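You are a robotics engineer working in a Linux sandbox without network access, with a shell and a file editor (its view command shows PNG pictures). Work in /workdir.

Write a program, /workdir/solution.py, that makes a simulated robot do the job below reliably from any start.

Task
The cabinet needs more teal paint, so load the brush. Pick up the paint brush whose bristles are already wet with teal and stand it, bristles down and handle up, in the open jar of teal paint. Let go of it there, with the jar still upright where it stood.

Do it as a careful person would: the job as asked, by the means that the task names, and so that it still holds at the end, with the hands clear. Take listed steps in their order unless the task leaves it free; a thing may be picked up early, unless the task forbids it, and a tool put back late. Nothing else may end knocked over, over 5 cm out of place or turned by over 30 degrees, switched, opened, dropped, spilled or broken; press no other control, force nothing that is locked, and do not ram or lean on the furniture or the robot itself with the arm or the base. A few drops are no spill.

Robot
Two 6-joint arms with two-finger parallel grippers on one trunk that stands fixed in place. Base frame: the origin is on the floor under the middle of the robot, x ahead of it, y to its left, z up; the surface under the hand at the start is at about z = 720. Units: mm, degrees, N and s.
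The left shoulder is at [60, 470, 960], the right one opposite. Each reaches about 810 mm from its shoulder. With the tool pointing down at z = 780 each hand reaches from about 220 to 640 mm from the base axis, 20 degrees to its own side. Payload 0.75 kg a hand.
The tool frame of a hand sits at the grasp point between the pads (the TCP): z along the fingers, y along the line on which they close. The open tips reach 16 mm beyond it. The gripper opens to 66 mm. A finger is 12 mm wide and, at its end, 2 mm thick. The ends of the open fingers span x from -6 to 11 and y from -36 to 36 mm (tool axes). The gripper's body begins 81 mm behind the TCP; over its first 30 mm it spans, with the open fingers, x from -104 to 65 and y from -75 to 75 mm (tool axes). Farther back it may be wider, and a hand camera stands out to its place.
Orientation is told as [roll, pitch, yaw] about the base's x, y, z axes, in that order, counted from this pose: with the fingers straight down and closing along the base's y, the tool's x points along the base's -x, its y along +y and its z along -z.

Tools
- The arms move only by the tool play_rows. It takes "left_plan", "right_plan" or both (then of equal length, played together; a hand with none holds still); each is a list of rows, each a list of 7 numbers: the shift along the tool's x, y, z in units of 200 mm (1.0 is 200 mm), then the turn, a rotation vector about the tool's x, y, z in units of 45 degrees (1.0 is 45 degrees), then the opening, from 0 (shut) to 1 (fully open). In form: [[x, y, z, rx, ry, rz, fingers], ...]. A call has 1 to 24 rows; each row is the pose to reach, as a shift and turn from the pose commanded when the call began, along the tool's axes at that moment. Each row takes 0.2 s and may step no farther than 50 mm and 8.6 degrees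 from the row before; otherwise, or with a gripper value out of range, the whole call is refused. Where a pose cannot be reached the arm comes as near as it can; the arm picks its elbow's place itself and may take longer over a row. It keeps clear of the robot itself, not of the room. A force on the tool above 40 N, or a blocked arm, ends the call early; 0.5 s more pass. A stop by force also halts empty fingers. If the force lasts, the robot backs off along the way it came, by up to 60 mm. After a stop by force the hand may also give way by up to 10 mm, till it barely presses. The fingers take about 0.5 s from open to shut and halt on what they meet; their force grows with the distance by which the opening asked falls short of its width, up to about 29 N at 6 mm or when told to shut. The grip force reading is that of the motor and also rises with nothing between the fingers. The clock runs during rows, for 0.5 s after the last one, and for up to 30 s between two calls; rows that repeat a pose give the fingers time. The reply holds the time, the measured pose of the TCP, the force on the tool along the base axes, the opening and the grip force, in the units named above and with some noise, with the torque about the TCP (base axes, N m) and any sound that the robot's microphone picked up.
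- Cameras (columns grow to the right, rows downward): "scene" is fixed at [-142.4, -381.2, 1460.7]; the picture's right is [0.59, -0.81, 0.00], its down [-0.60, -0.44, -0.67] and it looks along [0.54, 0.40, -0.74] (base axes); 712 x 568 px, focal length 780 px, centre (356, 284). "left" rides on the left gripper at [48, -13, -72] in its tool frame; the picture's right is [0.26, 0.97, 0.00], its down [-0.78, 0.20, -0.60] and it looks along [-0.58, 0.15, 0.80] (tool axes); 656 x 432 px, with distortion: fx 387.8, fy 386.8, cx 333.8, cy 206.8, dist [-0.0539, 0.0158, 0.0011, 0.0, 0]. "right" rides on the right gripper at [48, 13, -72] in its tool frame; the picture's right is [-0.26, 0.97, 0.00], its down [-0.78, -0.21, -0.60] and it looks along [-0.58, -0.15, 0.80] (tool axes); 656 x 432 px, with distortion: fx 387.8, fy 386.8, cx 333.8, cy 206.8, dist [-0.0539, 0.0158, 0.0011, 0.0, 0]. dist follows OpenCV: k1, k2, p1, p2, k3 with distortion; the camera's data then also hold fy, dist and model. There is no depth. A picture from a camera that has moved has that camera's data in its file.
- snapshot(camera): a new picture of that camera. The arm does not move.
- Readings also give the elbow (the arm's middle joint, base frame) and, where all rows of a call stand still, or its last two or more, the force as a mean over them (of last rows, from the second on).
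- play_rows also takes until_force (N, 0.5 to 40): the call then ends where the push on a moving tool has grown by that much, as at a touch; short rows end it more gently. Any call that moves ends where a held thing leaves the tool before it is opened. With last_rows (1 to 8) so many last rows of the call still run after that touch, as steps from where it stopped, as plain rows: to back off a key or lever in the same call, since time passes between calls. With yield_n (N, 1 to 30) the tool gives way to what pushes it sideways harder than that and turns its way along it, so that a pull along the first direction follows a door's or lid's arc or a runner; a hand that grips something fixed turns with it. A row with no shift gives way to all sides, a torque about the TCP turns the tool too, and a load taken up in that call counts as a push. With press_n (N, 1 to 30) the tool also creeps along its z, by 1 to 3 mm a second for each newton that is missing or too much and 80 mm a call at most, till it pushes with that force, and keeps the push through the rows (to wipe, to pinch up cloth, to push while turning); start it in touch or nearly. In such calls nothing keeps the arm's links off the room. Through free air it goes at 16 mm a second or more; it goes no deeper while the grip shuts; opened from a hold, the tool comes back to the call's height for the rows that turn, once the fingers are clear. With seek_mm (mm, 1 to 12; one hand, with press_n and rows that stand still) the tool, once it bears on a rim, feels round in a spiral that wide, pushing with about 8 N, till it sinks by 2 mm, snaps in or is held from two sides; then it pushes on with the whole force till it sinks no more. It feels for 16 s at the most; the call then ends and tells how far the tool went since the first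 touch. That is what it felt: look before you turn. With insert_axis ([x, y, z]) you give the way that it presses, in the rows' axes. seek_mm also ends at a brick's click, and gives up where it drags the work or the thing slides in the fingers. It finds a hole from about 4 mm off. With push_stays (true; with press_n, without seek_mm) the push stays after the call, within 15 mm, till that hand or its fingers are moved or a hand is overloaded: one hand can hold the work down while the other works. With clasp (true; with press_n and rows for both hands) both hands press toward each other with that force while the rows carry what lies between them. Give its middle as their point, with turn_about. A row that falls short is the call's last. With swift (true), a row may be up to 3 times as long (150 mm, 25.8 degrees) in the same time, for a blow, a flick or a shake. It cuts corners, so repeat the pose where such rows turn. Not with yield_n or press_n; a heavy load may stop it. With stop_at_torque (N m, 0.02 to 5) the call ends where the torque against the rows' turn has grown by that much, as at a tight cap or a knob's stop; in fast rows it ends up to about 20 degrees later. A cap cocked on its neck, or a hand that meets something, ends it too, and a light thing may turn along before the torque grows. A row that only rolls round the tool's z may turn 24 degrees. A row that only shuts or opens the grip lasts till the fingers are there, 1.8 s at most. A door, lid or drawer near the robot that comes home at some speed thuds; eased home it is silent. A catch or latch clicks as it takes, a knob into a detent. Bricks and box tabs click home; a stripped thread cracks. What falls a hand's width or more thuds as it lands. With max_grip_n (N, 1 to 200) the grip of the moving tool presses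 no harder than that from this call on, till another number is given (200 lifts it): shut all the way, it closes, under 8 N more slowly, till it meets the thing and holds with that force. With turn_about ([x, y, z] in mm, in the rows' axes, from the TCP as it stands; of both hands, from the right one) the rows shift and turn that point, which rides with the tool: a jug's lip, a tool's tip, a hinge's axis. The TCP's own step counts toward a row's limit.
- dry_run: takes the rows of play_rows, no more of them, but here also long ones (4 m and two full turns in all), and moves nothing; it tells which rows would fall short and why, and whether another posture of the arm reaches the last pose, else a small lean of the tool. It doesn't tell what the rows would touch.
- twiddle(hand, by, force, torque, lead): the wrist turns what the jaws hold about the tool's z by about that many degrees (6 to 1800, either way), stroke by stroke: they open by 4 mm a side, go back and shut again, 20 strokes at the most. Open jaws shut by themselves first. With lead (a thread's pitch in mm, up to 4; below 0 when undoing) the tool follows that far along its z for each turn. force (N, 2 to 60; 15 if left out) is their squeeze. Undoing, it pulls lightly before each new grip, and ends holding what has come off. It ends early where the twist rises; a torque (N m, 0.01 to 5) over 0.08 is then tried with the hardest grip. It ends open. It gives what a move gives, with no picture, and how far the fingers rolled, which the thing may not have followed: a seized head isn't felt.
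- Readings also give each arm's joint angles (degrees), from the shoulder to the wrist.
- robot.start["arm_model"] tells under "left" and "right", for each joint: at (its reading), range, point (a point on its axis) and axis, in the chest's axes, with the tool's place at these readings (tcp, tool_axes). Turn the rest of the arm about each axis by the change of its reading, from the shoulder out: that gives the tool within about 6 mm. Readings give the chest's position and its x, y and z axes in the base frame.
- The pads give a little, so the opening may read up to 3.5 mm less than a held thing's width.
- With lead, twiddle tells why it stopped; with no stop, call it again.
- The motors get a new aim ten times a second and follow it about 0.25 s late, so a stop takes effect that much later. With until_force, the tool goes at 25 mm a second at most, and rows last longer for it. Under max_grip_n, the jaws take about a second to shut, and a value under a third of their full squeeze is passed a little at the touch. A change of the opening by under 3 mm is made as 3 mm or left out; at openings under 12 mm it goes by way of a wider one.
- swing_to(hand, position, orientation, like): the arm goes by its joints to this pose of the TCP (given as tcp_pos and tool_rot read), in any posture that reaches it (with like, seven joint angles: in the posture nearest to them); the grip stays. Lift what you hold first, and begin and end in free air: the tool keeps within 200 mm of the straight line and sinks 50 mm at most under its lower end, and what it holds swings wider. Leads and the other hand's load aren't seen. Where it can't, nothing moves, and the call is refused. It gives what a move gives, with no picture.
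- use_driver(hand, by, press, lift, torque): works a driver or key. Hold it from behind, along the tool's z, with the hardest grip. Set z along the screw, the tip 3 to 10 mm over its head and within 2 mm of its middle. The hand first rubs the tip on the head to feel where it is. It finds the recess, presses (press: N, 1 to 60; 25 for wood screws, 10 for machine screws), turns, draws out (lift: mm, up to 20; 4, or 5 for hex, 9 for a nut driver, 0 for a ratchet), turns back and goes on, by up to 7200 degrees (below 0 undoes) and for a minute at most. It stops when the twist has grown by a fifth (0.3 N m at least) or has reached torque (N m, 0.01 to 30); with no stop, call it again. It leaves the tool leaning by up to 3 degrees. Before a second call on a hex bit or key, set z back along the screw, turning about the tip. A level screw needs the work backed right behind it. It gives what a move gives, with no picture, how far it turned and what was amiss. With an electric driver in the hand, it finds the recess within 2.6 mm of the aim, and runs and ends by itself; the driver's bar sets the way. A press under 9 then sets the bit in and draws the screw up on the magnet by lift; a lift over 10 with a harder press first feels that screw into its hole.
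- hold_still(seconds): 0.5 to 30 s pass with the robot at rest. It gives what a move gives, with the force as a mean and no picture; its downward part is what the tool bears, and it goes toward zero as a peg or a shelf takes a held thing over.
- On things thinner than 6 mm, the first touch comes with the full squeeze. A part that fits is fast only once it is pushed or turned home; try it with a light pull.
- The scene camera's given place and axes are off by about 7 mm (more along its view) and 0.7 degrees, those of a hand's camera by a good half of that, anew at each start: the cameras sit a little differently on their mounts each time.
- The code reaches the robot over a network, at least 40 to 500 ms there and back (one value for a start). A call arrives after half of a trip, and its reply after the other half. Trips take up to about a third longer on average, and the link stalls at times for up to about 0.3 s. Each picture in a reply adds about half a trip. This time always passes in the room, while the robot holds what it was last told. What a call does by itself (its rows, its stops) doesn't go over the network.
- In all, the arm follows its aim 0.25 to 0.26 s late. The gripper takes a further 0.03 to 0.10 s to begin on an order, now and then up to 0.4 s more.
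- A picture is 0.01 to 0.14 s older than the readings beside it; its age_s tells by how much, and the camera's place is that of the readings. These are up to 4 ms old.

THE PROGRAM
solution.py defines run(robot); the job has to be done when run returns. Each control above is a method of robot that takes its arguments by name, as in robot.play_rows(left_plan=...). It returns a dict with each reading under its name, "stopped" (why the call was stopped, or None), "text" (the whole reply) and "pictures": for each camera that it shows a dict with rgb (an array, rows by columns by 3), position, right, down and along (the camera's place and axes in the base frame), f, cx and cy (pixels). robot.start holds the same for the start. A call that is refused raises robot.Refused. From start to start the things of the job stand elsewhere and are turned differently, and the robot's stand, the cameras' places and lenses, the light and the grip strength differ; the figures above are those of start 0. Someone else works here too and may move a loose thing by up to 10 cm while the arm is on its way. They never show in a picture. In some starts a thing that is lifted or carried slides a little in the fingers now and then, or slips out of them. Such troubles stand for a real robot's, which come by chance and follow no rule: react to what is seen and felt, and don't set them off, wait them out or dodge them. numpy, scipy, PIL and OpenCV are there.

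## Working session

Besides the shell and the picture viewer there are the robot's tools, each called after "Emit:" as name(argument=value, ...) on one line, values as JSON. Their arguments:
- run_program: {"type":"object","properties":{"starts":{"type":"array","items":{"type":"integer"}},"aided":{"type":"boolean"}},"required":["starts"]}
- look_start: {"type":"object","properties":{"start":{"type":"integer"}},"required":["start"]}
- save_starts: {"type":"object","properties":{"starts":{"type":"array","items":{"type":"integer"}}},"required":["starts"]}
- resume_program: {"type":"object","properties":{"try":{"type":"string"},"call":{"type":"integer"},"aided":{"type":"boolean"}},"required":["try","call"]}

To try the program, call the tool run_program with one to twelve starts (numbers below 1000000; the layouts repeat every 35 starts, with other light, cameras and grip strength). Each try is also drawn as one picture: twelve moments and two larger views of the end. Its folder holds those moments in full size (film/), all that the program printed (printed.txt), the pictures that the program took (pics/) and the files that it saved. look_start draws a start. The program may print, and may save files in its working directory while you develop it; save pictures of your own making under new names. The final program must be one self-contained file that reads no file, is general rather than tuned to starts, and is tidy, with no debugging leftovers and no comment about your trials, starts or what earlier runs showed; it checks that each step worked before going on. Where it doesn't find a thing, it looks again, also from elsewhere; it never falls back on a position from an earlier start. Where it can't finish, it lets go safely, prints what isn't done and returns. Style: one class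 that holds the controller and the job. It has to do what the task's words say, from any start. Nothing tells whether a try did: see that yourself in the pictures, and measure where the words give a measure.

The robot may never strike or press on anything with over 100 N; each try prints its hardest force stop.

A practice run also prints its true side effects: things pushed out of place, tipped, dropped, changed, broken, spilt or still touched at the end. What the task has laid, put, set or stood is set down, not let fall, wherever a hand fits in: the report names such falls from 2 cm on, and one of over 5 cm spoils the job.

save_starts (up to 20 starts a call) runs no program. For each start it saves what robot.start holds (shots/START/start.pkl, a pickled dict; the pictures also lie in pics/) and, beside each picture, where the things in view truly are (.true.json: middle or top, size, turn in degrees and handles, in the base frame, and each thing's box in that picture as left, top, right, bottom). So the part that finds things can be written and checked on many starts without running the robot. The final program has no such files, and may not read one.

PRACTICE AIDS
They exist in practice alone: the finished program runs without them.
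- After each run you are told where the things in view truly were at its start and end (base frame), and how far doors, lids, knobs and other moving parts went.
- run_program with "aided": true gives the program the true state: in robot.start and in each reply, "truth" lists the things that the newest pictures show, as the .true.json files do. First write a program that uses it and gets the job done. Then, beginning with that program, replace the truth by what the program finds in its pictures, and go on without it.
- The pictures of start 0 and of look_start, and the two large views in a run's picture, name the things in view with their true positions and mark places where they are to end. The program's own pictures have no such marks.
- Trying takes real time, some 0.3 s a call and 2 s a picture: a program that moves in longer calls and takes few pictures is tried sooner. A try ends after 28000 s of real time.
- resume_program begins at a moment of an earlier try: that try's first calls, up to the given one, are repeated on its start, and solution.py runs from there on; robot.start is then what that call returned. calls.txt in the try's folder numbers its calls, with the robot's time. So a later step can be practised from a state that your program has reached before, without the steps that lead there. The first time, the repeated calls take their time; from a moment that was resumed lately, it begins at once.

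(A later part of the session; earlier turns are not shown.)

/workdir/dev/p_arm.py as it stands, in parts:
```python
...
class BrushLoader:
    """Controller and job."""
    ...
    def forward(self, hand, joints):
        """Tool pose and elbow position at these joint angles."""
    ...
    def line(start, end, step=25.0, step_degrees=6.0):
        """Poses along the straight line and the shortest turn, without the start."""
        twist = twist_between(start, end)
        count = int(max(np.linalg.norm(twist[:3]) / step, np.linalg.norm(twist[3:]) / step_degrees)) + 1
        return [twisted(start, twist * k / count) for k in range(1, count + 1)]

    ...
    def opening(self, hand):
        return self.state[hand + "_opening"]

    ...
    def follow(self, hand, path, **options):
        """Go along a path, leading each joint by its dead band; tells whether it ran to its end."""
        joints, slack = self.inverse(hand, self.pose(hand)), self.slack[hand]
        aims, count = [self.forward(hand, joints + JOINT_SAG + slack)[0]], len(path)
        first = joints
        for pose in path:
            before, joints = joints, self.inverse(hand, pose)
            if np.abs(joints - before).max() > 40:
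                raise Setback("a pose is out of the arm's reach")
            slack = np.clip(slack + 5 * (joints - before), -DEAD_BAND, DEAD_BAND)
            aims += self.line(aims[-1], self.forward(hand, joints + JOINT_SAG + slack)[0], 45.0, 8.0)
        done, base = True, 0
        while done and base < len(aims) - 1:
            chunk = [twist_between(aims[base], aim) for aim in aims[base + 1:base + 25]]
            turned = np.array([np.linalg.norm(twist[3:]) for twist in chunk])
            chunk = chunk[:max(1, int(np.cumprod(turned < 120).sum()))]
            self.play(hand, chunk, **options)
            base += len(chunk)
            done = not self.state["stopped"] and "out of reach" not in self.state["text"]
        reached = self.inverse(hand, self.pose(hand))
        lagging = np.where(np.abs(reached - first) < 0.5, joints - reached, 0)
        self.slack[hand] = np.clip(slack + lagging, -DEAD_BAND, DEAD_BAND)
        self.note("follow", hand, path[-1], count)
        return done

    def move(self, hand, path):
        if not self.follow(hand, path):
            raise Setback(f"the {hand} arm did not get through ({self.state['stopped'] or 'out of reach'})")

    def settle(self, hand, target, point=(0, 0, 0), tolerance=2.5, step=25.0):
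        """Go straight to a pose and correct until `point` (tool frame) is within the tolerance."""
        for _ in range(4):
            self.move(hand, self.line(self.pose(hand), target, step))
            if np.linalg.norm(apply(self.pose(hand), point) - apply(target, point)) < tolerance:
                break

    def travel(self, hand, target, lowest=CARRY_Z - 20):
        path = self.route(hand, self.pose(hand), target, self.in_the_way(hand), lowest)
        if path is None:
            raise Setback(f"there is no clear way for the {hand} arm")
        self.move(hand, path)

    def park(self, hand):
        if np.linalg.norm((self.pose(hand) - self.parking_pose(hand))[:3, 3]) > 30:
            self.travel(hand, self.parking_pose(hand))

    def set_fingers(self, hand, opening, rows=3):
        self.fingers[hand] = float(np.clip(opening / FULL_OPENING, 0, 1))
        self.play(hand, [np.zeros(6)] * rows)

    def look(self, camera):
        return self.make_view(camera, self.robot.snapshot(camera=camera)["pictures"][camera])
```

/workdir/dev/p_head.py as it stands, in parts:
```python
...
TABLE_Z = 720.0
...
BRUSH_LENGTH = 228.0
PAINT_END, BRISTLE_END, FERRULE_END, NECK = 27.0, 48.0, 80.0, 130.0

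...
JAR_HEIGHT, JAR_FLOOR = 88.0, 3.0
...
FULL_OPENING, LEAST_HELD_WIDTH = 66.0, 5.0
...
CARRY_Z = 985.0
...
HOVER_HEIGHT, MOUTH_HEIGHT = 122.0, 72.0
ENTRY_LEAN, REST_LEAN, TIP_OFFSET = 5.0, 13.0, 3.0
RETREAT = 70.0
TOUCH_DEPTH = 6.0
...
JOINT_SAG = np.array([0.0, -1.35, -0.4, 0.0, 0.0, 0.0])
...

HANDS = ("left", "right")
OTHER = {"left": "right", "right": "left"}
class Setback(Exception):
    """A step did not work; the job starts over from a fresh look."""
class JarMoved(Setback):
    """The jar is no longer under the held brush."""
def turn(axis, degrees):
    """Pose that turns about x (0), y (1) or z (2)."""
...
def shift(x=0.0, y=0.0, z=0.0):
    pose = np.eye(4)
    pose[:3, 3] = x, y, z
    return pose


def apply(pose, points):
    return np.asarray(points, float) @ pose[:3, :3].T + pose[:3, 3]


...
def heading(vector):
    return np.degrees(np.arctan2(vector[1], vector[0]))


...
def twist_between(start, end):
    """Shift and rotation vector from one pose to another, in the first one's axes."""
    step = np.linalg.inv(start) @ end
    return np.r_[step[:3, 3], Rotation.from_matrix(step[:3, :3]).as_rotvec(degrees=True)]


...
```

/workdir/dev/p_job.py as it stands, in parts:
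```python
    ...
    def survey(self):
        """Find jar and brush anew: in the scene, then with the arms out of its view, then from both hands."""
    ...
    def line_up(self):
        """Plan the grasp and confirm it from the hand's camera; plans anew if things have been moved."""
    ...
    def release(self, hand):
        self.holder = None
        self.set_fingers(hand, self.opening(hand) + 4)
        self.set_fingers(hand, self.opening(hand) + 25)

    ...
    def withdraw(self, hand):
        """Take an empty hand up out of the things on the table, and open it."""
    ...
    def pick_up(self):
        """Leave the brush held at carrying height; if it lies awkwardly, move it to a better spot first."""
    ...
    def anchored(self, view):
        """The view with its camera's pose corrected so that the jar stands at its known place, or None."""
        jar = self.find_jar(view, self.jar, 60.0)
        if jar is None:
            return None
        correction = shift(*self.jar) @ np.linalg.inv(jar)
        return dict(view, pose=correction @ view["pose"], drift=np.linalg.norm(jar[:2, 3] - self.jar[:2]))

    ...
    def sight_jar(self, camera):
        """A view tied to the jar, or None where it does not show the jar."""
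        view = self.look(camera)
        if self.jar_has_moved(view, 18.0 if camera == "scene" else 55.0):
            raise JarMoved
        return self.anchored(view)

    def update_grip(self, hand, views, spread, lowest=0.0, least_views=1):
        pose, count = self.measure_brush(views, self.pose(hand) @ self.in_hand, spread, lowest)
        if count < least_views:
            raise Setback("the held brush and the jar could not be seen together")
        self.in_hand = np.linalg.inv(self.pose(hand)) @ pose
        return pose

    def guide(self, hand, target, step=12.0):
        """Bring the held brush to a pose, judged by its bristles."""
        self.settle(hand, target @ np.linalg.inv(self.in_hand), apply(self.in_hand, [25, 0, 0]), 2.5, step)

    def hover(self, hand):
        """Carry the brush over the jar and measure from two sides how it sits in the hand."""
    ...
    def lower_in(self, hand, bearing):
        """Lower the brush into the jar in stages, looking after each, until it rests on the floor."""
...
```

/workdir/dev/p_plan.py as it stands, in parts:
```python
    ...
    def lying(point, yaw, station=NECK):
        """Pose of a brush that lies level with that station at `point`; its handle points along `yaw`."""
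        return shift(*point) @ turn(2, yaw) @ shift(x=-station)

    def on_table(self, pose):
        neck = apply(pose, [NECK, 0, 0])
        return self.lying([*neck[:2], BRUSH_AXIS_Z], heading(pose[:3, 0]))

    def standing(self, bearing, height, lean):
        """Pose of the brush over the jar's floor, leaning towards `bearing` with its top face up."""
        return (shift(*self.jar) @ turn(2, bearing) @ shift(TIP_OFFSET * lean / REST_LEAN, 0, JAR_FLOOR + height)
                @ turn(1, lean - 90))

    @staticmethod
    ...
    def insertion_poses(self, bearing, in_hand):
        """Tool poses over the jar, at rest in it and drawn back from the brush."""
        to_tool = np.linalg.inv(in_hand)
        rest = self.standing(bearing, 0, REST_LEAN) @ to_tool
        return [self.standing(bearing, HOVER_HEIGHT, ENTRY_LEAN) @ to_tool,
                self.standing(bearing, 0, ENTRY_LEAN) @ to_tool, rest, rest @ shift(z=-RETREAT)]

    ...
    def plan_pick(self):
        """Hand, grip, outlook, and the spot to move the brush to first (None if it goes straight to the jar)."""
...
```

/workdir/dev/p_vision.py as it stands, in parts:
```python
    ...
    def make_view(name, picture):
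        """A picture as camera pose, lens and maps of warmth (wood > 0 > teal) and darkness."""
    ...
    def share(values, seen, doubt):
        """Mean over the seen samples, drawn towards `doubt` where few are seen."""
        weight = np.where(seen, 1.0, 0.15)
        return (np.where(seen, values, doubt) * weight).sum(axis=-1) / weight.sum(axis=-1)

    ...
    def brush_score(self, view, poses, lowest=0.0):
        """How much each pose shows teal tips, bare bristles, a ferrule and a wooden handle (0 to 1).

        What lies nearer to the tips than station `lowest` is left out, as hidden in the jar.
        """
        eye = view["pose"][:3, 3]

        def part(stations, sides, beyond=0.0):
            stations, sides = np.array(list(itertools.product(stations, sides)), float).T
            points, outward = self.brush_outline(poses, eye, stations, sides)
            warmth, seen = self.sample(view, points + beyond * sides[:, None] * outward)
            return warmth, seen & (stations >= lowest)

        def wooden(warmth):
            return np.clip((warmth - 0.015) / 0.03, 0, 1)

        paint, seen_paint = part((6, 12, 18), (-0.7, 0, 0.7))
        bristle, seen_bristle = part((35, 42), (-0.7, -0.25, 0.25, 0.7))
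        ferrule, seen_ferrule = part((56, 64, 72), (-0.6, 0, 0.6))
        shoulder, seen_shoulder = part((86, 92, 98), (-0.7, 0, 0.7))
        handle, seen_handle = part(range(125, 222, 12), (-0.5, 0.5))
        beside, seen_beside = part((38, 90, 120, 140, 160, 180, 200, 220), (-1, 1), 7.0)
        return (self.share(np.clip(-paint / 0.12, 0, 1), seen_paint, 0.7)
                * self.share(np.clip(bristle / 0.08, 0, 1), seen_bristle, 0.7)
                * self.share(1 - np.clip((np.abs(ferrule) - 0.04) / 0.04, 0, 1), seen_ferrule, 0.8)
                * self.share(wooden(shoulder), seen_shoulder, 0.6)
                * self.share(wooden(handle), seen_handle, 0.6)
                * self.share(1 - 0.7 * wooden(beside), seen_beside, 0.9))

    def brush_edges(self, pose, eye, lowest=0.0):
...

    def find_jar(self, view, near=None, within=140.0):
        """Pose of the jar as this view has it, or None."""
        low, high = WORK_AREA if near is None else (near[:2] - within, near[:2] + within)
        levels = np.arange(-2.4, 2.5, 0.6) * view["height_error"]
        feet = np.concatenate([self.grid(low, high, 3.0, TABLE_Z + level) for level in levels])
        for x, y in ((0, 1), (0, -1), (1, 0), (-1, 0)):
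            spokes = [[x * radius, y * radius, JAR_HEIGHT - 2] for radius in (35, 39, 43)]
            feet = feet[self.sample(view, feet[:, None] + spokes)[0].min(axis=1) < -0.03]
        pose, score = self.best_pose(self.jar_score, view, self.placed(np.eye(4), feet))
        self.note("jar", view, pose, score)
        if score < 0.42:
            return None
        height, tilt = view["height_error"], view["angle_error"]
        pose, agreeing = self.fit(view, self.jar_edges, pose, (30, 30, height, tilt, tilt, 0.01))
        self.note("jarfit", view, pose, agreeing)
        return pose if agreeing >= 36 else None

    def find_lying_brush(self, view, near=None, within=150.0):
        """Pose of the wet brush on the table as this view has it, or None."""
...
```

```bash
cd /workdir; cat dev/p_job.py dev/p_dev.py dev/build.sh
```

```text
    # ------------------------------------------------------------------ finding the things

    def take_in(self, view):
        """Fill in whichever of jar and brush is still missing from this view."""
        self.table_views = self.table_views[-3:] + [view]
        if self.jar is None:
            jar = self.find_jar(view)
            self.jar = None if jar is None else np.r_[jar[:2, 3], TABLE_Z]
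        if self.brush is None:
            brush = self.find_lying_brush(view)
            self.brush = None if brush is None else self.on_table(brush)
        return self.jar is not None and self.brush is not None

    def survey(self):
        """Find jar and brush anew: in the scene, then with the arms out of its view, then from both hands."""
        self.jar = self.brush = None
        self.table_views = []
        if self.take_in(self.look("scene")):
            return
        for hand in HANDS:
            self.park(hand)
        if self.take_in(self.look("scene")):
            return
        for x, y, hand in itertools.product((340, 500, 240), (100, -100, 290), HANDS[::-1]):
            target = np.array([x, y * np.sign(self.arms[hand]["shoulder"][1]), TABLE_Z])
            for bearing, slope in itertools.product((0, 45, -45), (15, 35)):
                pose = self.watching_pose(target, bearing, slope, 400)
                parked = self.spheres(OTHER[hand], self.parking_pose(OTHER[hand]))
                if self.fits(hand, [pose], parked):
                    self.park(OTHER[hand])
                    self.travel(hand, pose)
                    if self.take_in(self.look(hand)):
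                        return
                    break
        raise Setback("the jar was not found" if self.jar is None else "the wet brush was not found")

    def jar_has_moved(self, view, tolerance):
        """Look for the jar around its known place and take the new one if it has been moved."""
        jar = self.find_jar(view, self.jar)
        if jar is None or np.linalg.norm(jar[:2, 3] - self.jar[:2]) < tolerance:
            return False
        print("The jar has been moved.")
        self.jar = np.r_[jar[:2, 3], TABLE_Z]
        return True

    # ------------------------------------------------------------------ taking and laying down the brush

    def line_up(self):
        """Plan the grasp and confirm it from the hand's camera; plans anew if things have been moved."""
        for _ in range(4):
            hand, grip, outlook, spot = self.plan_pick()
            self.note("plan", hand, grip, spot)
            self.park(OTHER[hand])
            self.travel(hand, outlook)
            view = self.look(hand)
            seen = self.find_lying_brush(view, apply(self.brush, [BRISTLE_END, 0, 0]))
            if seen is None:
                raise Setback("the brush is no longer where it was seen")
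            self.table_views.append(view)
            change = twist_between(self.brush, self.on_table(seen))
            moved = np.linalg.norm(change[:2]) > 50 or abs(change[5]) > 15
            if moved:
                print("The brush has been moved.")
                self.brush = self.on_table(seen)
            if not self.jar_has_moved(self.look("scene"), 20.0) and not moved:
                return hand, grip, spot, self.lying(apply(seen, [NECK, 0, 0]), heading(seen[:3, 0]))
        raise Setback("the things keep being moved")

    def close_look(self, hand, expected):
        """The brush's pose from close by, where the picture shows only a part of it."""
        view = self.look(hand)
        neck, yaw = apply(expected, [NECK, 0, 0]), heading(expected[:3, 0])
        steps = np.arange(-21, 22, 3.0)
        poses = np.array([self.lying(neck + [dx, dy, dz], yaw + turned)
                          for dx, dy, dz, turned in itertools.product(steps, steps, (-8, 0, 8), (-4, 0, 4))])
        seen = self.confirm_lying_brush(view, poses, 0.25, 22)
        if seen is None:
            raise Setback("the brush is not under the hand")
        return self.lying(apply(seen, [NECK, 0, 0]), heading(seen[:3, 0]))

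    def grasp(self, hand, grip, brush):
        """Come down in stages, correcting by sight, rest the fingertips on the table and close."""
        station = apply(grip, FINGER_CORNERS.mean(axis=0))[0]
        width = 2 * np.interp(station, BRUSH_STATIONS, BRUSH_HALF_WIDTHS)
        level = self.on_table(brush)
        self.move(hand, self.leg(hand, self.pose(hand), shift(z=75) @ level @ grip, None, 0.0)
                  or self.line(self.pose(hand), shift(z=75) @ level @ grip))
        brush = self.close_look(hand, brush)
        self.settle(hand, shift(z=30) @ brush @ grip)
        brush = self.close_look(hand, brush)
        self.brush = self.on_table(brush)
        self.note("grasp", hand, brush, grip)
        if abs(brush[2, 3] - BRUSH_AXIS_Z) > 22:
            raise Setback("the brush does not lie on the table")
        self.fingers[hand] = min(1.0, (width + 30) / FULL_OPENING)
        self.settle(hand, shift(z=16) @ brush @ grip)
        self.move(hand, self.line(self.pose(hand), shift(z=-TOUCH_DEPTH) @ brush @ grip, 5.0))
        self.set_fingers(hand, 0.0, 4)
        self.note("shut", hand, None, width)
        if not width - 7 < self.opening(hand) < width + 9:
            raise Setback("the fingers did not close on the brush's handle")
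        self.holder, self.in_hand = hand, np.linalg.inv(grip)

    def release(self, hand):
        self.holder = None
        self.set_fingers(hand, self.opening(hand) + 4)
        self.set_fingers(hand, self.opening(hand) + 25)

    def lay_down(self, hand, spot):
        """Lower the held brush onto the table until the fingertips rest there, and let go."""
        target = spot @ np.linalg.inv(self.in_hand)
        self.settle(hand, shift(z=15) @ target)
        self.follow(hand, self.line(self.pose(hand), shift(z=-TOUCH_DEPTH) @ target, 5.0))
        self.release(hand)
        self.withdraw(hand)

    def withdraw(self, hand):
        """Take an empty hand up out of the things on the table, and open it."""
        rise = CARRY_Z - 40 - self.pose(hand)[2, 3]
        if self.opening(hand) < 30:
            self.set_fingers(hand, 40.0)
        if rise > 0:
            self.follow(hand, self.line(self.pose(hand), shift(z=rise) @ self.pose(hand)))
        self.set_fingers(hand, FULL_OPENING)

    def pick_up(self):
        """Leave the brush held at carrying height; if it lies awkwardly, move it to a better spot first."""
        for _ in range(3):
            hand, grip, spot, seen = self.line_up()
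            self.grasp(hand, grip, seen)
            poses = self.lift_poses(self.brush, grip) if spot is None else self.shunt_poses(grip, spot)[:-1]
            path = [pose for start, end in zip([self.pose(hand)] + poses, poses)
                    for pose in self.line(start, end, 20.0)]
            self.move(hand, path)
            if spot is None:
                return hand
            print("Moving the brush to where it can be taken by its neck.")
            self.lay_down(hand, spot)
            self.brush = spot
        raise Setback("the brush could not be brought to a good spot")

    # ------------------------------------------------------------------ standing the brush in the jar

    def anchored(self, view):
        """The view with its camera's pose corrected so that the jar stands at its known place, or None."""
        jar = self.find_jar(view, self.jar, 60.0)
        if jar is None:
            return None
        correction = shift(*self.jar) @ np.linalg.inv(jar)
        return dict(view, pose=correction @ view["pose"], drift=np.linalg.norm(jar[:2, 3] - self.jar[:2]))

    def seek_held_brush(self, view, expected, lowest):
        """The held brush's pose as one view has it, allowing for slip in the fingers; None if not seen."""
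        pivot, steps = shift(x=NECK), np.arange(-48, 49, 6.0)
        turns = [expected @ pivot @ turn(1, pitch) @ turn(2, yaw) @ np.linalg.inv(pivot)
                 for pitch in range(-48, 49, 6) for yaw in (-6, 0, 6)]
        moves = np.array([shift(*(right * view["pose"][:3, 0] + down * view["pose"][:3, 1]))
                          for right in steps for down in steps])
        poses = (moves[:, None] @ np.array(turns)[None]).reshape(-1, 4, 4)

        def score(view, poses):
            likeness = (poses[:, :3, 0] @ expected[:3, 0]) ** 0.5
            return self.brush_score(view, poses, lowest) * likeness

        pose, best = self.best_pose(score, view, poses)
        self.note("held", view, pose, best)
        if best < 0.3:
            return None
        pose, agreeing = self.fit(view, partial(self.brush_edges, lowest=lowest), pose, (15, 15, 15, 5, 15, 8))
        self.note("heldfit", view, pose, agreeing)
        return pose if agreeing >= 20 else None

    def measure_brush(self, views, expected, spread, lowest=0.0):
        """The brush's pose by the jar, from the views that show it, and how many these are."""
        edges = partial(self.brush_edges, lowest=lowest)
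        seeds = [(view, self.seek_held_brush(view, expected, lowest)) for view in views if view]
        seeds = [(view, seed) for view, seed in seeds if seed is not None]
        if not seeds:
            return None, 0
        centre = shift(x=NECK)
        matches = [self.match_edges(view, edges, seed, 2.5) for view, seed in seeds]
        pose, agreeing = seeds[0][1], 0
        for scale in (12.0, 4.0, 1.5, 1.0):
            pose, agreeing = self.solve_pose(matches, pose, expected, np.array(spread, float), scale, centre)
            if scale < 2:
                matches = [self.match_edges(view, edges, pose, 3.0) for view, _ in seeds]
        self.note("joint", [view for view, _ in seeds], pose, (agreeing, twist_between(expected @ centre, pose @ centre)))
        return (pose, len(seeds)) if agreeing >= 18 * len(seeds) else (None, 0)

    def sight_jar(self, camera):
        """A view tied to the jar, or None where it does not show the jar."""
        view = self.look(camera)
        if self.jar_has_moved(view, 18.0 if camera == "scene" else 55.0):
            raise JarMoved
        return self.anchored(view)

    def update_grip(self, hand, views, spread, lowest=0.0, least_views=1):
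        pose, count = self.measure_brush(views, self.pose(hand) @ self.in_hand, spread, lowest)
        if count < least_views:
            raise Setback("the held brush and the jar could not be seen together")
        self.in_hand = np.linalg.inv(self.pose(hand)) @ pose
        return pose

    def guide(self, hand, target, step=12.0):
        """Bring the held brush to a pose, judged by its bristles."""
        self.settle(hand, target @ np.linalg.inv(self.in_hand), apply(self.in_hand, [25, 0, 0]), 2.5, step)

    def hover(self, hand):
        """Carry the brush over the jar and measure from two sides how it sits in the hand."""
        watcher = OTHER[hand]
        plan = self.plan_insertion(hand, self.in_hand, self.pose(hand))
        if plan is None:
            raise Setback("the hand cannot bring the brush over the jar")
        bearing, lookouts = plan
        self.park(watcher)
        self.travel(hand, self.insertion_poses(bearing, self.in_hand)[0])
        views = []
        for lookout in lookouts:
            self.travel(watcher, lookout)
            views.append(self.sight_jar(watcher))
        views.append(self.sight_jar("scene"))
        self.update_grip(hand, views, (15, 12, 15, 4, 20, 6), least_views=2)
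        return bearing

    def lower_in(self, hand, bearing):
        """Lower the brush into the jar in stages, looking after each, until it rests on the floor."""
        watcher, drift = OTHER[hand], (8, 4, 4, 1, 4, 2)
        for height, lean, lowest in ((HOVER_HEIGHT - 12, ENTRY_LEAN, 0), (MOUTH_HEIGHT, ENTRY_LEAN, PAINT_END),
                                     (6.0, REST_LEAN, FERRULE_END)):
            target = self.standing(bearing, height, lean)
            for _ in range(4):
                self.guide(hand, target)
                pose = self.update_grip(hand, [self.sight_jar(watcher), self.sight_jar("scene")], drift, lowest)
                miss = np.linalg.norm(apply(pose, [25, 0, 0]) - apply(target, [25, 0, 0]))
                self.note("stage", hand, pose, (height, miss))
                if miss < 6:
                    break
            else:
                raise Setback("the brush does not go where it is steered")
        rest = self.standing(bearing, -2.0, REST_LEAN) @ np.linalg.inv(self.in_hand)
        self.move(hand, self.line(self.pose(hand), rest, 3.0))

    def let_go(self, hand):
        self.release(hand)
        self.move(hand, self.line(self.pose(hand), self.pose(hand) @ shift(z=-RETREAT), 12.0))
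        self.set_fingers(hand, FULL_OPENING)

    def stand_brush(self):
        hand = self.pick_up()
        bearing = self.hover(hand)
        self.lower_in(hand, bearing)
        self.let_go(hand)
        self.look(OTHER[hand]); self.look("scene")
        for side in (OTHER[hand], hand):
            self.park(side)

    def run(self):
        self.survey()
        self.stand_brush()


def run(robot):
    BrushLoader(robot).run()


import pickle as _pk
np.set_printoptions(precision=1, suppress=True, linewidth=200)
_LOG = []
def _note(self, kind, a, b, c):
    t = self.state.get("time", 0)
    if kind == "follow":
        e = (self.pose(a) - b)[:3, 3]
        print(f"  {t} mv {a[0]} n{c} to {b[:3,3].round()} err {e} {np.linalg.norm(twist_between(b, self.pose(a))[3:]):.1f}d F {self.state[a+'_force']} op {self.opening(a)} {self.state['stopped'] or ''}",
              [l for l in self.state['text'].split('\n') if not l.startswith(('left_', 'right_', 'time', 'chest', 'left joints', 'right joints'))] or '')
    elif kind == "plan":
        print(f"{t} PLAN {a} station {b[0,3]:.0f} tilt {np.degrees(np.arcsin(-b[0,2])):.0f} roll {np.degrees(np.arcsin(b[2,1])):.0f} side {int(b[1,1]<0)} shunt {None if c is None else (apply(c,[NECK,0,0]), round(heading(c[:3,0])))} jar {self.jar} neck {apply(self.brush,[NECK,0,0])} yaw {heading(self.brush[:3,0]):.0f}")
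    elif kind == "grasp":
        print(f"{t} GRASP neck {apply(b,[NECK,0,0])} yaw {heading(b[:3,0]):.1f}")
    elif kind == "shut":
        print(f"{t} SHUT opening {self.opening(a)} want {c:.1f} grip {self.state[a+'_grasp_force']} tcp {self.pose(a)[:3,3]} F {self.state[a+'_force']}")
    elif kind == "stage":
        print(f"{t} STAGE {c[0]} miss {c[1]:.1f} tip-jar {b[:3,3]-self.jar} axis {(b[:3,0]*100).round()}")
    elif kind == "joint":
        print(f"{t} JOINT {[v['name'] for v in a]} agree {c[0]} change {c[1]}")
        for v in a: _LOG.append((kind, v['index'], v['pose'], b))
    else:
        where = None if b is None else (b[:3, 3] if kind.startswith('jar') else apply(b, [NECK, 0, 0]))
        print(f"    {kind} {a['name']}#{a['index']} {c:.2f} {where if kind.endswith('fit') or c < 0.5 else ''}")
        if b is not None: _LOG.append((kind, a['index'], a['pose'], b))
BrushLoader.note = _note
_PICS = []
def _look(self, camera):
    rep = self.robot.snapshot(camera=camera)
    _PICS.append((camera, rep["pictures"][camera]))
    for t in rep.get("truth") or []:
        if t['name'] == 'wet paint brush': print('    TRUE', t['centre'], t['yaw'], t['tilt'], t['foot_top_z'])
    return dict(self.make_view(camera, rep["pictures"][camera]), index=len(_PICS) - 1)
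BrushLoader.look = _look
_run = run
def run(robot):
    try: _run(robot)
    finally: _pk.dump((_PICS, _LOG), open('log.pkl', 'wb'))
cd /workdir; cat dev/p_head.py dev/p_arm.py dev/p_vision.py dev/p_plan.py dev/p_job.py > dev/core.py
if [ "$1" = final ]; then grep -v 'self\.note(' dev/core.py > solution.py; else cat dev/core.py dev/p_dev.py > solution.py; fi
```

```bash
cd /workdir; cat runs/007_start2/printed.txt | cut -c1-220; ls runs/007_start2 runs/007_start2/film runs/007_start2/pics
```

```text
    TRUE [306.0, 146.0, 727.0] 142.0 0 [719.0, 734.0]
    jar scene#0 0.80 
    jarfit scene#0 77.00 [377.5 -75.6 724.3]
    brush scene#0 0.99 
    brushfit scene#0 112.00 [328.  125.1 740. ]
0.0 PLAN left station 138 tilt 25 roll 0 side 0 shunt None jar [377.5 -75.6 720. ] neck [328.  125.1 727. ] yaw -39
  4.4 mv r n13 to [ 310. -423. 1080.] err [-1.4  1.7  3.9] 0.4d F [9.9, 2.5, 2.8] op 66.0  
  7.2 mv l n11 to [288. 157. 907.] err [-0.3  0.2 -4.3] 0.5d F [1.7, -2.2, 4.6] op 66.0  
    TRUE [306.0, 146.0, 727.0] 142.0 0 [719.0, 734.0]
    brush left#1 0.94 
    brushfit left#1 97.00 [318.7 155.9 721.1]
    TRUE [306.0, 146.0, 727.0] 142.0 0 [719.0, 734.0]
    jar scene#2 0.83 
    jarfit scene#2 75.00 [377.6 -75.5 724.2]
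  9.4 mv l n4 to [325. 151. 812.] err [ 0.6 -1.9  2.9] 0.2d F [-10.6, 11.4, 3.0] op 66.0  
    TRUE [306.0, 146.0, 727.0] 142.0 0 [719.0, 734.0]
    brush left#3 0.48 [321.7 146.9 713.1]
    brushfit left#3 65.00 [321.1 150.5 721.4]
  10.9 mv l n3 to [327. 146. 761.] err [-1.6 -0.4 -2.4] 0.2d F [-10.9, 11.1, 4.3] op 66.0  
  11.7 mv l n1 to [327. 146. 761.] err [-0.5  0.5 -1.4] 0.1d F [-9.1, 10.3, 0.6] op 66.0  
    TRUE [306.0, 146.0, 727.0] 142.0 0 [719.0, 734.0]
    brush left#4 0.39 [321.1 150.5 713.4]
    brushfit left#4 63.00 [321.9 149.3 723.1]
11.7 GRASP neck [321.9 149.3 723.1] yaw -36.7
  12.9 mv l n1 to [328. 145. 749.] err [ 0.7 -1.4  0.7] 0.2d F [-8.6, 11.5, 5.3] op 45.0  
  14.5 mv l n5 to [328. 145. 727.] err [ 1.6 -2.3 11.5] 0.7d F [-8.7, 11.2, 21.8] op 45.0  
16.1 SHUT opening 15.5 want 15.2 grip 33.1 tcp [338.3 152.1 738. ] F [-3.1, 14.4, 23.2]
  19.7 mv l n15 to [328. 145. 985.] err [-11.   -6.2 -11.7] 1.7d F [-1.2, -0.6, -8.3] op 15.5  
  23.7 mv l n16 to [381. -76. 983.] err [ 2.2  3.3 -2.4] 0.6d F [-4.6, 18.9, -0.3] op 15.2  
  29.3 mv r n22 to [ 500. -288.  955.] err [ 1.5 -0.7 -8.6] 0.8d F [5.1, -0.2, 6.6] op 66.0  
    TRUE [379.0, -86.0, 959.0] 165.0 82 [845.0, 1073.0]
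    jar right#5 0.76 
    jarfit right#5 75.00 [371.2 -78.8 708.5]
    jar right#5 0.74 
    jarfit right#5 74.00 [371.1 -78.7 708.4]
  34.0 mv r n19 to [ 255. -288.  955.] err [1.7 0.1 3.9] 0.8d F [0.0, -0.2, 7.5] op 66.0  
    TRUE [379.0, -86.0, 959.0] 165.0 82 [845.0, 1073.0]
    jar right#6 0.71 
    jarfit right#6 75.00 [372.1 -73.5 720.9]
    jar right#6 0.71 
    jarfit right#6 75.00 [372.2 -73.5 720.9]
    TRUE [379.0, -86.0, 959.0] 165.0 82 [845.0, 1073.0]
    jar scene#7 0.72 
    jarfit scene#7 69.00 [377.7 -75.8 724.7]
    jar scene#7 0.69 
    jarfit scene#7 69.00 [378.1 -76.5 725.9]
    held right#5 0.90 
    heldfit right#5 83.00 [389.  -92.5 979.8]
    held right#6 0.81 
    heldfit right#6 77.00 [386.4 -88.2 973.1]
    held scene#7 0.73 
    heldfit scene#7 87.00 [386.4 -96.7 977.8]
34.0 JOINT ['right', 'right', 'scene'] agree 192 change [  3.  -16.    2.9  -0.1   2.5  -0.5]
  36.2 mv l n2 to [387. -62. 967.] err [ 0.8  1.2 -1.1] 0.6d F [6.0, -20.9, -2.8] op 15.2  
    TRUE [384.0, -73.0, 944.0] 167.0 84 [830.0, 1059.0]
    jar right#8 0.75 
    jarfit right#8 76.00 [371.9 -73.6 721.6]
    jar right#8 0.71 
    jarfit right#8 76.00 [371.8 -73.6 721.6]
    TRUE [384.0, -73.0, 945.0] 167.0 84 [830.0, 1059.0]
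    jar scene#9 0.72 
    jarfit scene#9 69.00 [378.  -76.2 725.4]
    jar scene#9 0.73 
    jarfit scene#9 70.00 [377.6 -75.4 724.1]
    held right#8 0.89 
    heldfit right#8 85.00 [387.2 -81.2 960.9]
    held scene#9 0.83 
    heldfit scene#9 98.00 [392.7 -84.7 968.1]
36.2 JOINT ['right', 'scene'] agree 173 change [-2.2 -0.   1.  -0.5  0.4 -0.1]
36.2 STAGE 110.0 miss 4.3 tip-jar [ -1.5   1.9 110. ] axis [10. -3. 99.]
  38.5 mv l n3 to [388. -62. 932.] err [ 1.8 -0.3  3.7] 0.2d F [0.0, -2.2, 4.4] op 15.2  
  39.4 mv l n1 to [388. -62. 932.] err [-0.1  0.4 -0.5] 0.3d F [1.1, -2.3, 4.0] op 15.2  
    TRUE [384.0, -74.0, 908.0] 168.0 85 [793.0, 1022.0]
    jar right#10 0.55 
    jarfit right#10 71.00 [371.9 -73.3 721.5]
    jar right#10 0.54 
    jarfit right#10 71.00 [372.  -73.3 721.5]
    TRUE [384.0, -74.0, 908.0] 167.0 85 [793.0, 1022.0]
    jar scene#11 0.50 
    jarfit scene#11 68.00 [378.7 -77.9 728.2]
    jar scene#11 0.52 
    jarfit scene#11 69.00 [378.6 -77.6 727.6]
    held right#10 0.60 
    heldfit right#10 87.00 [389.4 -78.8 922.9]
    held scene#11 0.51 
    heldfit scene#11 91.00 [395.1 -92.5 937.5]
39.4 JOINT ['right', 'scene'] agree 156 change [-1.5 -0.9  0.2 -0.3  0.6 -0.1]
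39.4 STAGE 72.0 miss 2.3 tip-jar [-0.   0.1 73. ] axis [  9.  -3. 100.]
  42.3 mv l n6 to [409. -67. 865.] err [-0.8  0.5 -1. ] 0.1d F [-8.2, 17.6, 2.7] op 15.8  
    TRUE [401.0, -79.0, 840.0] 167.0 78 [726.0, 953.0]
    jar right#12 0.52 
    jarfit right#12 70.00 [371.5 -73.5 721.8]
    jar right#12 0.51 
    jarfit right#12 70.00 [371.5 -73.6 721.9]
    TRUE [401.0, -79.0, 840.0] 167.0 78 [726.0, 953.0]
    jar scene#13 0.46 [372.5 -65.6 714.6]
    jarfit scene#13 66.00 [377.8 -76.  725.1]
    jar scene#13 0.50 
    jarfit scene#13 62.00 [378.6 -77.5 727.6]
    held right#12 0.35 [407.8 -83.4 854.6]
    heldfit right#12 70.00 [411.1 -75.4 854. ]
    held scene#13 0.35 [407.8 -83.4 854.6]
    heldfit scene#13 62.00 [409.5 -90.7 860.4]
42.3 JOINT ['right', 'scene'] agree 119 change [-0.3  2.3  1.2 -0.2 -1.3  0.4]
42.3 STAGE 6.0 miss 2.3 tip-jar [3.7 0.6 7.3] axis [20. -5. 98.]
  44.6 mv l n3 to [409. -69. 857.] err [0.2 0.7 2.6] 0.5d F [-6.8, 18.7, 5.0] op 15.5  
  49.2 mv l n6 to [355. -54. 898.] err [-1.8 -1.6 -0.7] 0.4d F [5.6, -18.1, -6.7] op 44.3  
    TRUE [410.0, -83.0, 822.0] 165.0 52 [728.0, 917.0]
    TRUE [410.0, -83.0, 822.0] 165.0 52 [728.0, 917.0]
  54.1 mv r n13 to [ 310. -423. 1080.] err [-4.1  1.9  1.6] 0.5d F [-9.8, -1.0, -9.6] op 66.0  
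  59.6 mv l n24 to [ 310.  423. 1080.] err [ 3.6 -1.6  3. ] 1.6d F [-8.8, 1.0, -8.5] op 66.0  
runs/007_start2:
calls.txt
film
film.png
log.pkl
pics
printed.txt
solution.py

runs/007_start2/film:
00_0s.png
01_0s.png
02_8s.png
03_13s.png
04_20s.png
05_34s.png
06_34s.png
07_40s.png
08_43s.png
09_49s.png
10_60s.png
11_60s.png

runs/007_start2/pics:
000_left.json
000_left.png
000_right.json
000_right.png
000_scene.json
000_scene.png
001_scene.json
001_scene.png
005_left.json
005_left.png
006_scene.json
006_scene.png
008_left.json
008_left.png
011_left.json
011_left.png
022_right.json
022_right.png
025_right.json
025_right.png
026_scene.json
026_scene.png
028_right.json
028_right.png
029_scene.json
029_scene.png
032_right.json
032_right.png
033_scene.json
033_scene.png
035_right.json
035_right.png
036_scene.json
036_scene.png
043_right.json
043_right.png
044_scene.json
044_scene.png
```

View /workdir/runs/007_start2/film.png

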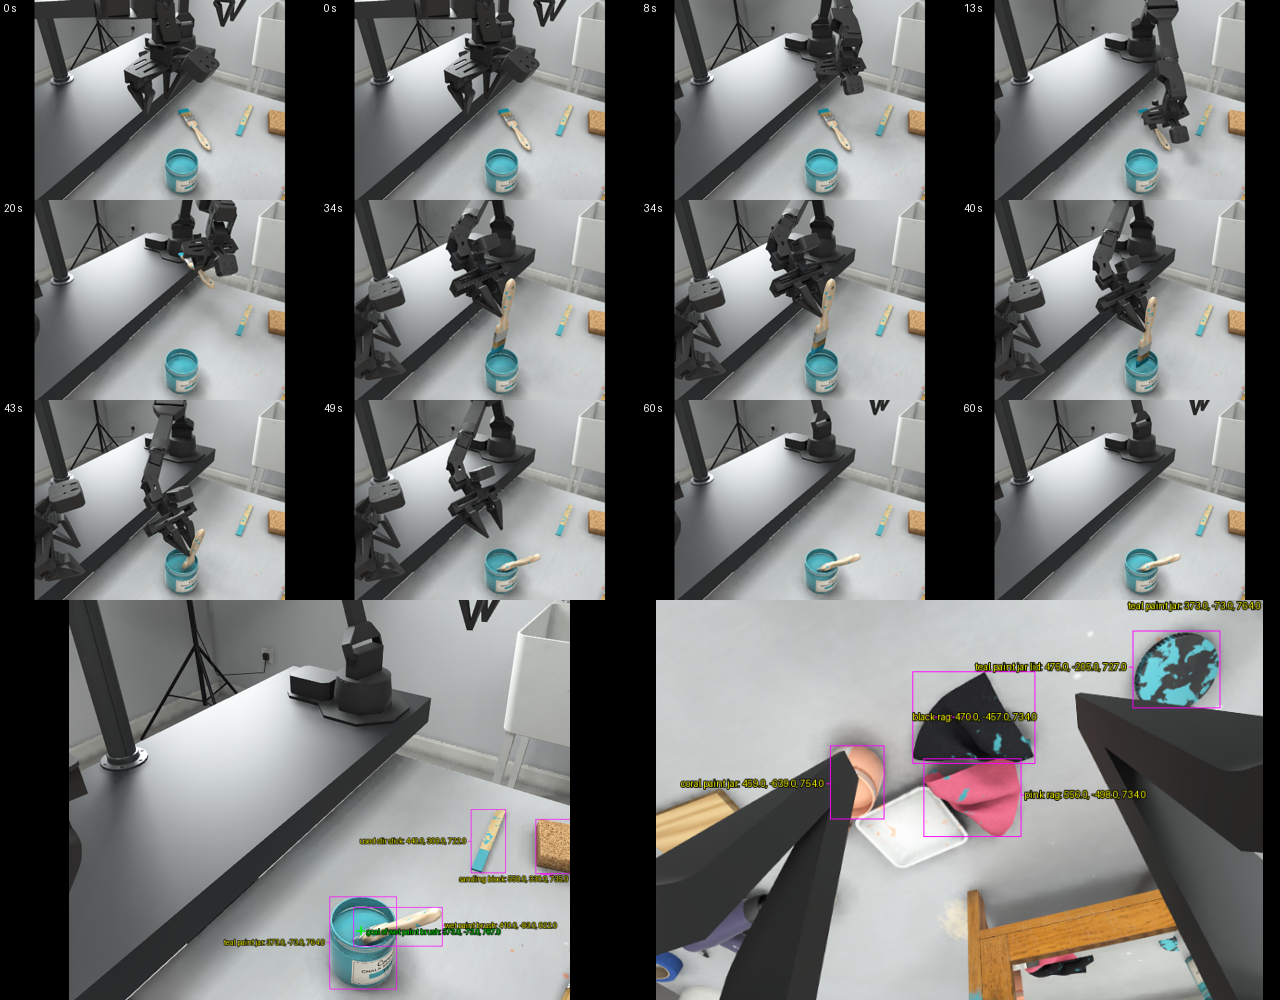

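```bash
cd /workdir; python3 - <<'E'
import re
def sub(path, old, new):
    s=open(path).read(); assert s.count(old)==1, (path, old, s.count(old)); open(path,'w').write(s.replace(old,new))

# ---- head
sub('dev/p_head.py','''ENTRY_LEAN, REST_LEAN, TIP_OFFSET = 5.0, 13.0, 3.0
''','''ENTRY_LEAN, REST_LEAN, TIP_OFFSET = 5.0, 12.0, 13.0
RIM_CONTACT = 30.0
''')
sub('dev/p_head.py','''HANDS = ("left", "right")''','''ATTEMPTS = 8
HANDS = ("left", "right")''')

# ---- vision
sub('dev/p_vision.py','''        def wooden(warmth):
            return np.clip((warmth - 0.015) / 0.03, 0, 1)
''','''        def wooden(warmth):
            return np.clip((warmth - 0.015) / 0.03, 0, 1)
''')
sub('dev/p_vision.py','''        return (self.share(np.clip(-paint / 0.12, 0, 1), seen_paint, 0.7)
                * self.share(np.clip(bristle / 0.08, 0, 1), seen_bristle, 0.7)
                * self.share(1 - np.clip((np.abs(ferrule) - 0.04) / 0.04, 0, 1), seen_ferrule, 0.8)
                * self.share(wooden(shoulder), seen_shoulder, 0.6)
                * self.share(wooden(handle), seen_handle, 0.6)
                * self.share(1 - 0.7 * wooden(beside), seen_beside, 0.9))
''','''        parts = [(PAINT_END, np.clip(-paint / 0.12, 0, 1), seen_paint, 0.7),
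                 (BRISTLE_END, np.clip(bristle / 0.08, 0, 1), seen_bristle, 0.7),
                 (FERRULE_END, 1 - np.clip((np.abs(ferrule) - 0.04) / 0.04, 0, 1), seen_ferrule, 0.8),
                 (SHOULDER_END, wooden(shoulder), seen_shoulder, 0.6),
                 (BRUSH_LENGTH, wooden(handle), seen_handle, 0.6),
                 (BRUSH_LENGTH, 1 - 0.7 * wooden(beside), seen_beside, 0.9)]
        return np.prod([self.share(*looks) for end, *looks in parts if end > lowest], axis=0)
''')
sub('dev/p_head.py','PAINT_END, BRISTLE_END, FERRULE_END, NECK = 27.0, 48.0, 80.0, 130.0','PAINT_END, BRISTLE_END, FERRULE_END, SHOULDER_END, NECK = 27.0, 48.0, 80.0, 98.0, 130.0')
sub('dev/p_vision.py','''    def find_jar(self, view, near=None, within=140.0):
        """Pose of the jar as this view has it, or None."""
''','''    def find_jar(self, view, near=None, within=140.0):
        """Pose of the jar as this view has it, or None; where it is expected, it may be half hidden."""
''')
sub('dev/p_vision.py','''        if score < 0.42:
            return None
''','''        expected = score > 0 and near is not None and np.linalg.norm(pose[:2, 3] - near[:2]) < 50
        if score < (0.22 if expected else 0.42):
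            return None
''')

# ---- plan
sub('dev/p_plan.py','''    def standing(self, bearing, height, lean):
        """Pose of the brush over the jar's floor, leaning towards `bearing` with its top face up."""
        return (shift(*self.jar) @ turn(2, bearing) @ shift(TIP_OFFSET * lean / REST_LEAN, 0, JAR_FLOOR + height)
                @ turn(1, lean - 90))
''','''    def standing(self, bearing, height, lean, offset=0.0):
        """Pose of the brush over the jar's floor, its tips set off and its handle leaning towards `bearing`."""
        return shift(*self.jar) @ turn(2, bearing) @ shift(offset, 0, JAR_FLOOR + height) @ turn(1, lean - 90)
''')
sub('dev/p_plan.py','rest = self.standing(bearing, 0, REST_LEAN) @ to_tool','rest = self.standing(bearing, 0, REST_LEAN, TIP_OFFSET) @ to_tool')

# ---- job
s=open('dev/p_job.py').read()
a=s.index('    def anchored(self, view):'); b=s.index('    def seek_held_brush')
s=s[:a]+s[b:]
a=s.index('    def jar_has_moved'); b=s.index('    # ------------------------------------------------------------------ taking and laying')
s=s[:a]+'''    def sight_jar(self, camera):
        """A new view, its pose corrected so that the jar stands at its known place; None if the jar is not in it."""
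        view = self.look(camera)
        jar = self.find_jar(view, self.jar)
        if jar is None:
            return None
        if np.linalg.norm(jar[:2, 3] - self.jar[:2]) > (20.0 if camera == "scene" else 55.0):
            self.jar = np.r_[jar[:2, 3], TABLE_Z]
            raise JarMoved("the jar has been moved")
        return dict(view, pose=shift(*self.jar) @ np.linalg.inv(jar) @ view["pose"])

'''+s[b:]
a=s.index('    def sight_jar(self, camera):\n        """A view tied'); b=s.index('    def update_grip')
s=s[:a]+s[b:]
a=s.index('    def line_up'); b=s.index('    def close_look')
s=s[:a]+'''    def line_up(self):
        """Plan the grasp and confirm it from the hand's camera; plans anew if the brush has been moved."""
        for _ in range(4):
            hand, grip, outlook, spot = self.plan_pick()
            self.note("plan", hand, grip, spot)
            self.park(OTHER[hand])
            self.travel(hand, outlook)
            view = self.look(hand)
            seen = self.find_lying_brush(view, apply(self.brush, [BRISTLE_END, 0, 0]))
            if seen is None:
                raise Setback("the brush is no longer where it was seen")
            self.table_views.append(view)
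            change = twist_between(self.brush, self.on_table(seen))
            if np.linalg.norm(change[:2]) < 50 and abs(change[5]) < 15:
                self.sight_jar("scene")
                return hand, grip, spot, self.lying(apply(seen, [NECK, 0, 0]), heading(seen[:3, 0]))
            print("The brush has been moved.")
            self.brush = self.on_table(seen)
        raise Setback("the brush keeps being moved")

'''+s[b:]
a=s.index('    def lower_in')
s=s[:a]+'''    def lower_in(self, hand, bearing):
        """Lower the brush into the jar in stages, looking after each, and set it on the floor against the rim."""
        watcher, drift = OTHER[hand], (8, 4, 4, 1, 4, 2)
        for target, lowest in ((self.standing(bearing, HOVER_HEIGHT - 12, ENTRY_LEAN), 0),
                               (self.standing(bearing, MOUTH_HEIGHT, ENTRY_LEAN), PAINT_END),
                               (self.standing(bearing, 10, REST_LEAN, TIP_OFFSET - 6), FERRULE_END)):
            for _ in range(4):
                self.guide(hand, target)
                pose = self.update_grip(hand, [self.sight_jar(watcher), self.sight_jar("scene")], drift, lowest)
                miss = np.linalg.norm(apply(pose, [25, 0, 0]) - apply(target, [25, 0, 0]))
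                self.note("stage", hand, pose, (lowest, miss))
                if miss < 6:
                    break
            else:
                raise Setback("the brush does not go where it is steered")
        to_tool = np.linalg.inv(self.in_hand)
        self.settle(hand, self.standing(bearing, 6, REST_LEAN, TIP_OFFSET) @ to_tool,
                    apply(self.in_hand, [FERRULE_END, 0, 0]), 1.5, 4.0)
        self.note("peek", hand, None, "at rim")
        self.move(hand, self.line(self.pose(hand), self.standing(bearing, -3, REST_LEAN, TIP_OFFSET) @ to_tool, 3.0))
        self.note("peek", hand, None, "down")

    def let_go(self, hand):
        self.release(hand)
        self.note("peek", hand, None, "released")
        self.move(hand, self.line(self.pose(hand), self.pose(hand) @ shift(z=-RETREAT), 12.0))
        self.set_fingers(hand, FULL_OPENING)

    def stands_in_jar(self, views):
        """Whether these views, tied to the upright jar, agree on a handle that rises out of it."""
        views = [view for view in views if view]
        poses = np.array([self.standing(bearing, height, lean, RIM_CONTACT - JAR_HEIGHT * np.tan(np.radians(lean)))
                          for bearing in range(0, 360, 3) for lean in range(2, 44, 2) for height in (0, 8)])
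        scores = np.min([self.brush_score(view, poses, SHOULDER_END) for view in views] or [[0.0]], axis=0)
        self.note("stands", views, poses[scores.argmax()], scores.max())
        return scores.max() > 0.55

    # ------------------------------------------------------------------ the job

    def attempt(self):
        """Do whatever is left of the job."""
        if self.holder is None:
            self.survey()
            self.pick_up()
        hand = self.holder
        self.lower_in(hand, self.hover(hand))
        self.let_go(hand)
        if not self.stands_in_jar([self.sight_jar(OTHER[hand]), self.sight_jar("scene")]):
            raise Setback("the brush is not seen standing in the jar")
        for side in (OTHER[hand], hand):
            self.park(side)
        self.note("peek", hand, None, "end")

    def recover(self):
        """Bring the arms up into free air after a setback."""
        for hand in HANDS:
            if hand == self.holder:
                rise = CARRY_Z - self.pose(hand)[2, 3]
                if rise > 5:
                    self.follow(hand, self.line(self.pose(hand), shift(z=rise) @ self.pose(hand)))
            else:
                self.withdraw(hand)

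    def run(self):
        for _ in range(ATTEMPTS):
            try:
                self.attempt()
                print("Done: the brush stands in the jar.")
                return
            except Setback as setback:
                print(f"Setback: {setback}.")
            try:
                self.recover()
            except Setback as setback:
                print(f"Setback: {setback}.")
        print("Not done: the brush does not stand in the jar.")


def run(robot):
    BrushLoader(robot).run()
'''
open('dev/p_job.py','w').write(s)
sub('dev/p_arm.py','''        aims, count = [self.forward(hand, joints + JOINT_SAG + slack)[0]], len(path)
''','''        aims = [self.forward(hand, joints + JOINT_SAG + slack)[0]]
''')
sub('dev/p_arm.py','self.note("follow", hand, path[-1], count)','self.note("follow", hand, path[-1], len(path))')
E
cat > dev/p_dev.py <<'E'


import pickle as _pk, builtins as _b
np.set_printoptions(precision=1, suppress=True, linewidth=200)
_LOG = []
_F = open('log.txt', 'w')
def _p(*a, loud=False):
    _b.print(*a, file=_F, flush=True)
    if loud: _b.print(*a)
def print(*a): _p(*a, loud=True)
def _true(rep, tag='', loud=False):
    T = {t['name']: t for t in rep.get("truth") or []}
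    t, j = T.get('wet paint brush'), T.get('teal paint jar')
    s = ''
    if t:
        s += f"{t['centre']} yaw {t['yaw']} tilt {t['tilt']} z {t['foot_top_z']}"
        if j and t['tilt'] > 30:
            c, y, e = np.array(t['centre']), np.radians(t['yaw']), np.radians(t['tilt'])
            h = -np.array([np.cos(y), np.sin(y)])
            d = c[:2] - 114 * np.cos(e) * h - j['centre'][:2]
            s += f" tip along {d @ h:.1f} across {h[0]*d[1]-h[1]*d[0]:.1f}"
    if j: s += f" jar {j['centre']}"
    if s: _p('    TRUE', tag, s, loud=loud)
def _note(self, kind, a, b, c):
    t = self.state.get("time", 0)
    if kind == "follow":
        e = (self.pose(a) - b)[:3, 3]
        _p(f"  {t} mv {a[0]} n{c} to {b[:3,3].round()} err {e} {np.linalg.norm(twist_between(b, self.pose(a))[3:]):.1f}d F {self.state[a+'_force']} op {self.opening(a)} {self.state['stopped'] or ''}",
              [l for l in self.state['text'].split('\n') if not l.startswith(('left_', 'right_', 'time', 'chest', 'left joints', 'right joints'))] or '')
    elif kind == "plan":
        _p(f"{t} PLAN {a} station {b[0,3]:.0f} tilt {np.degrees(np.arcsin(-b[0,2])):.0f} roll {np.degrees(np.arcsin(b[2,1])):.0f} side {int(b[1,1]<0)} shunt {None if c is None else (apply(c,[NECK,0,0]), round(heading(c[:3,0])))} jar {self.jar} neck {apply(self.brush,[NECK,0,0])} yaw {heading(self.brush[:3,0]):.0f}")
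    elif kind == "grasp":
        _p(f"{t} GRASP neck {apply(b,[NECK,0,0])} yaw {heading(b[:3,0]):.1f}")
    elif kind == "shut":
        _p(f"{t} SHUT opening {self.opening(a)} want {c:.1f} grip {self.state[a+'_grasp_force']} tcp {self.pose(a)[:3,3]} F {self.state[a+'_force']}")
    elif kind == "stage":
        _p(f"{t} STAGE {c[0]} miss {c[1]:.1f} tip-jar {b[:3,3]-self.jar} axis {(b[:3,0]*100).round()}")
    elif kind == "joint":
        _p(f"{t} JOINT {[v['name'] for v in a]} agree {c[0]} change {c[1]}")
        for v in a: _LOG.append((kind, v['index'], v['pose'], b))
    elif kind == "stands":
        _p(f"{t} STANDS {[v['name'] for v in a]} score {c:.2f} lean {np.degrees(np.arccos(b[2,0])):.0f}", loud=True)
        for v in a: _LOG.append((kind, v['index'], v['pose'], b))
    elif kind == "peek":
        if self.robot.start.get("truth") is not None:
            _true(self.robot.snapshot(camera="scene" if c == "end" else OTHER[a]), c, loud=True)
    else:
        where = None if b is None else (b[:3, 3] if kind.startswith('jar') else apply(b, [NECK, 0, 0]))
        _p(f"    {kind} {a['name']}#{a['index']} {c:.2f} {where if kind.endswith('fit') or c < 0.5 else ''}")
        if b is not None: _LOG.append((kind, a['index'], a['pose'], b))
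BrushLoader.note = _note
_PICS = []
def _look(self, camera):
    rep = self.robot.snapshot(camera=camera)
    _PICS.append((camera, rep["pictures"][camera]))
    _true(rep)
    return dict(self.make_view(camera, rep["pictures"][camera]), index=len(_PICS) - 1)
BrushLoader.look = _look
_run = run
def run(robot):
    try: _run(robot)
    finally: _pk.dump((_PICS, _LOG), open('log.pkl', 'wb'))
E
sh dev/build.sh; python3 -c "import ast;ast.parse(open('solution.py').read())"
```

```text
(no output)
```

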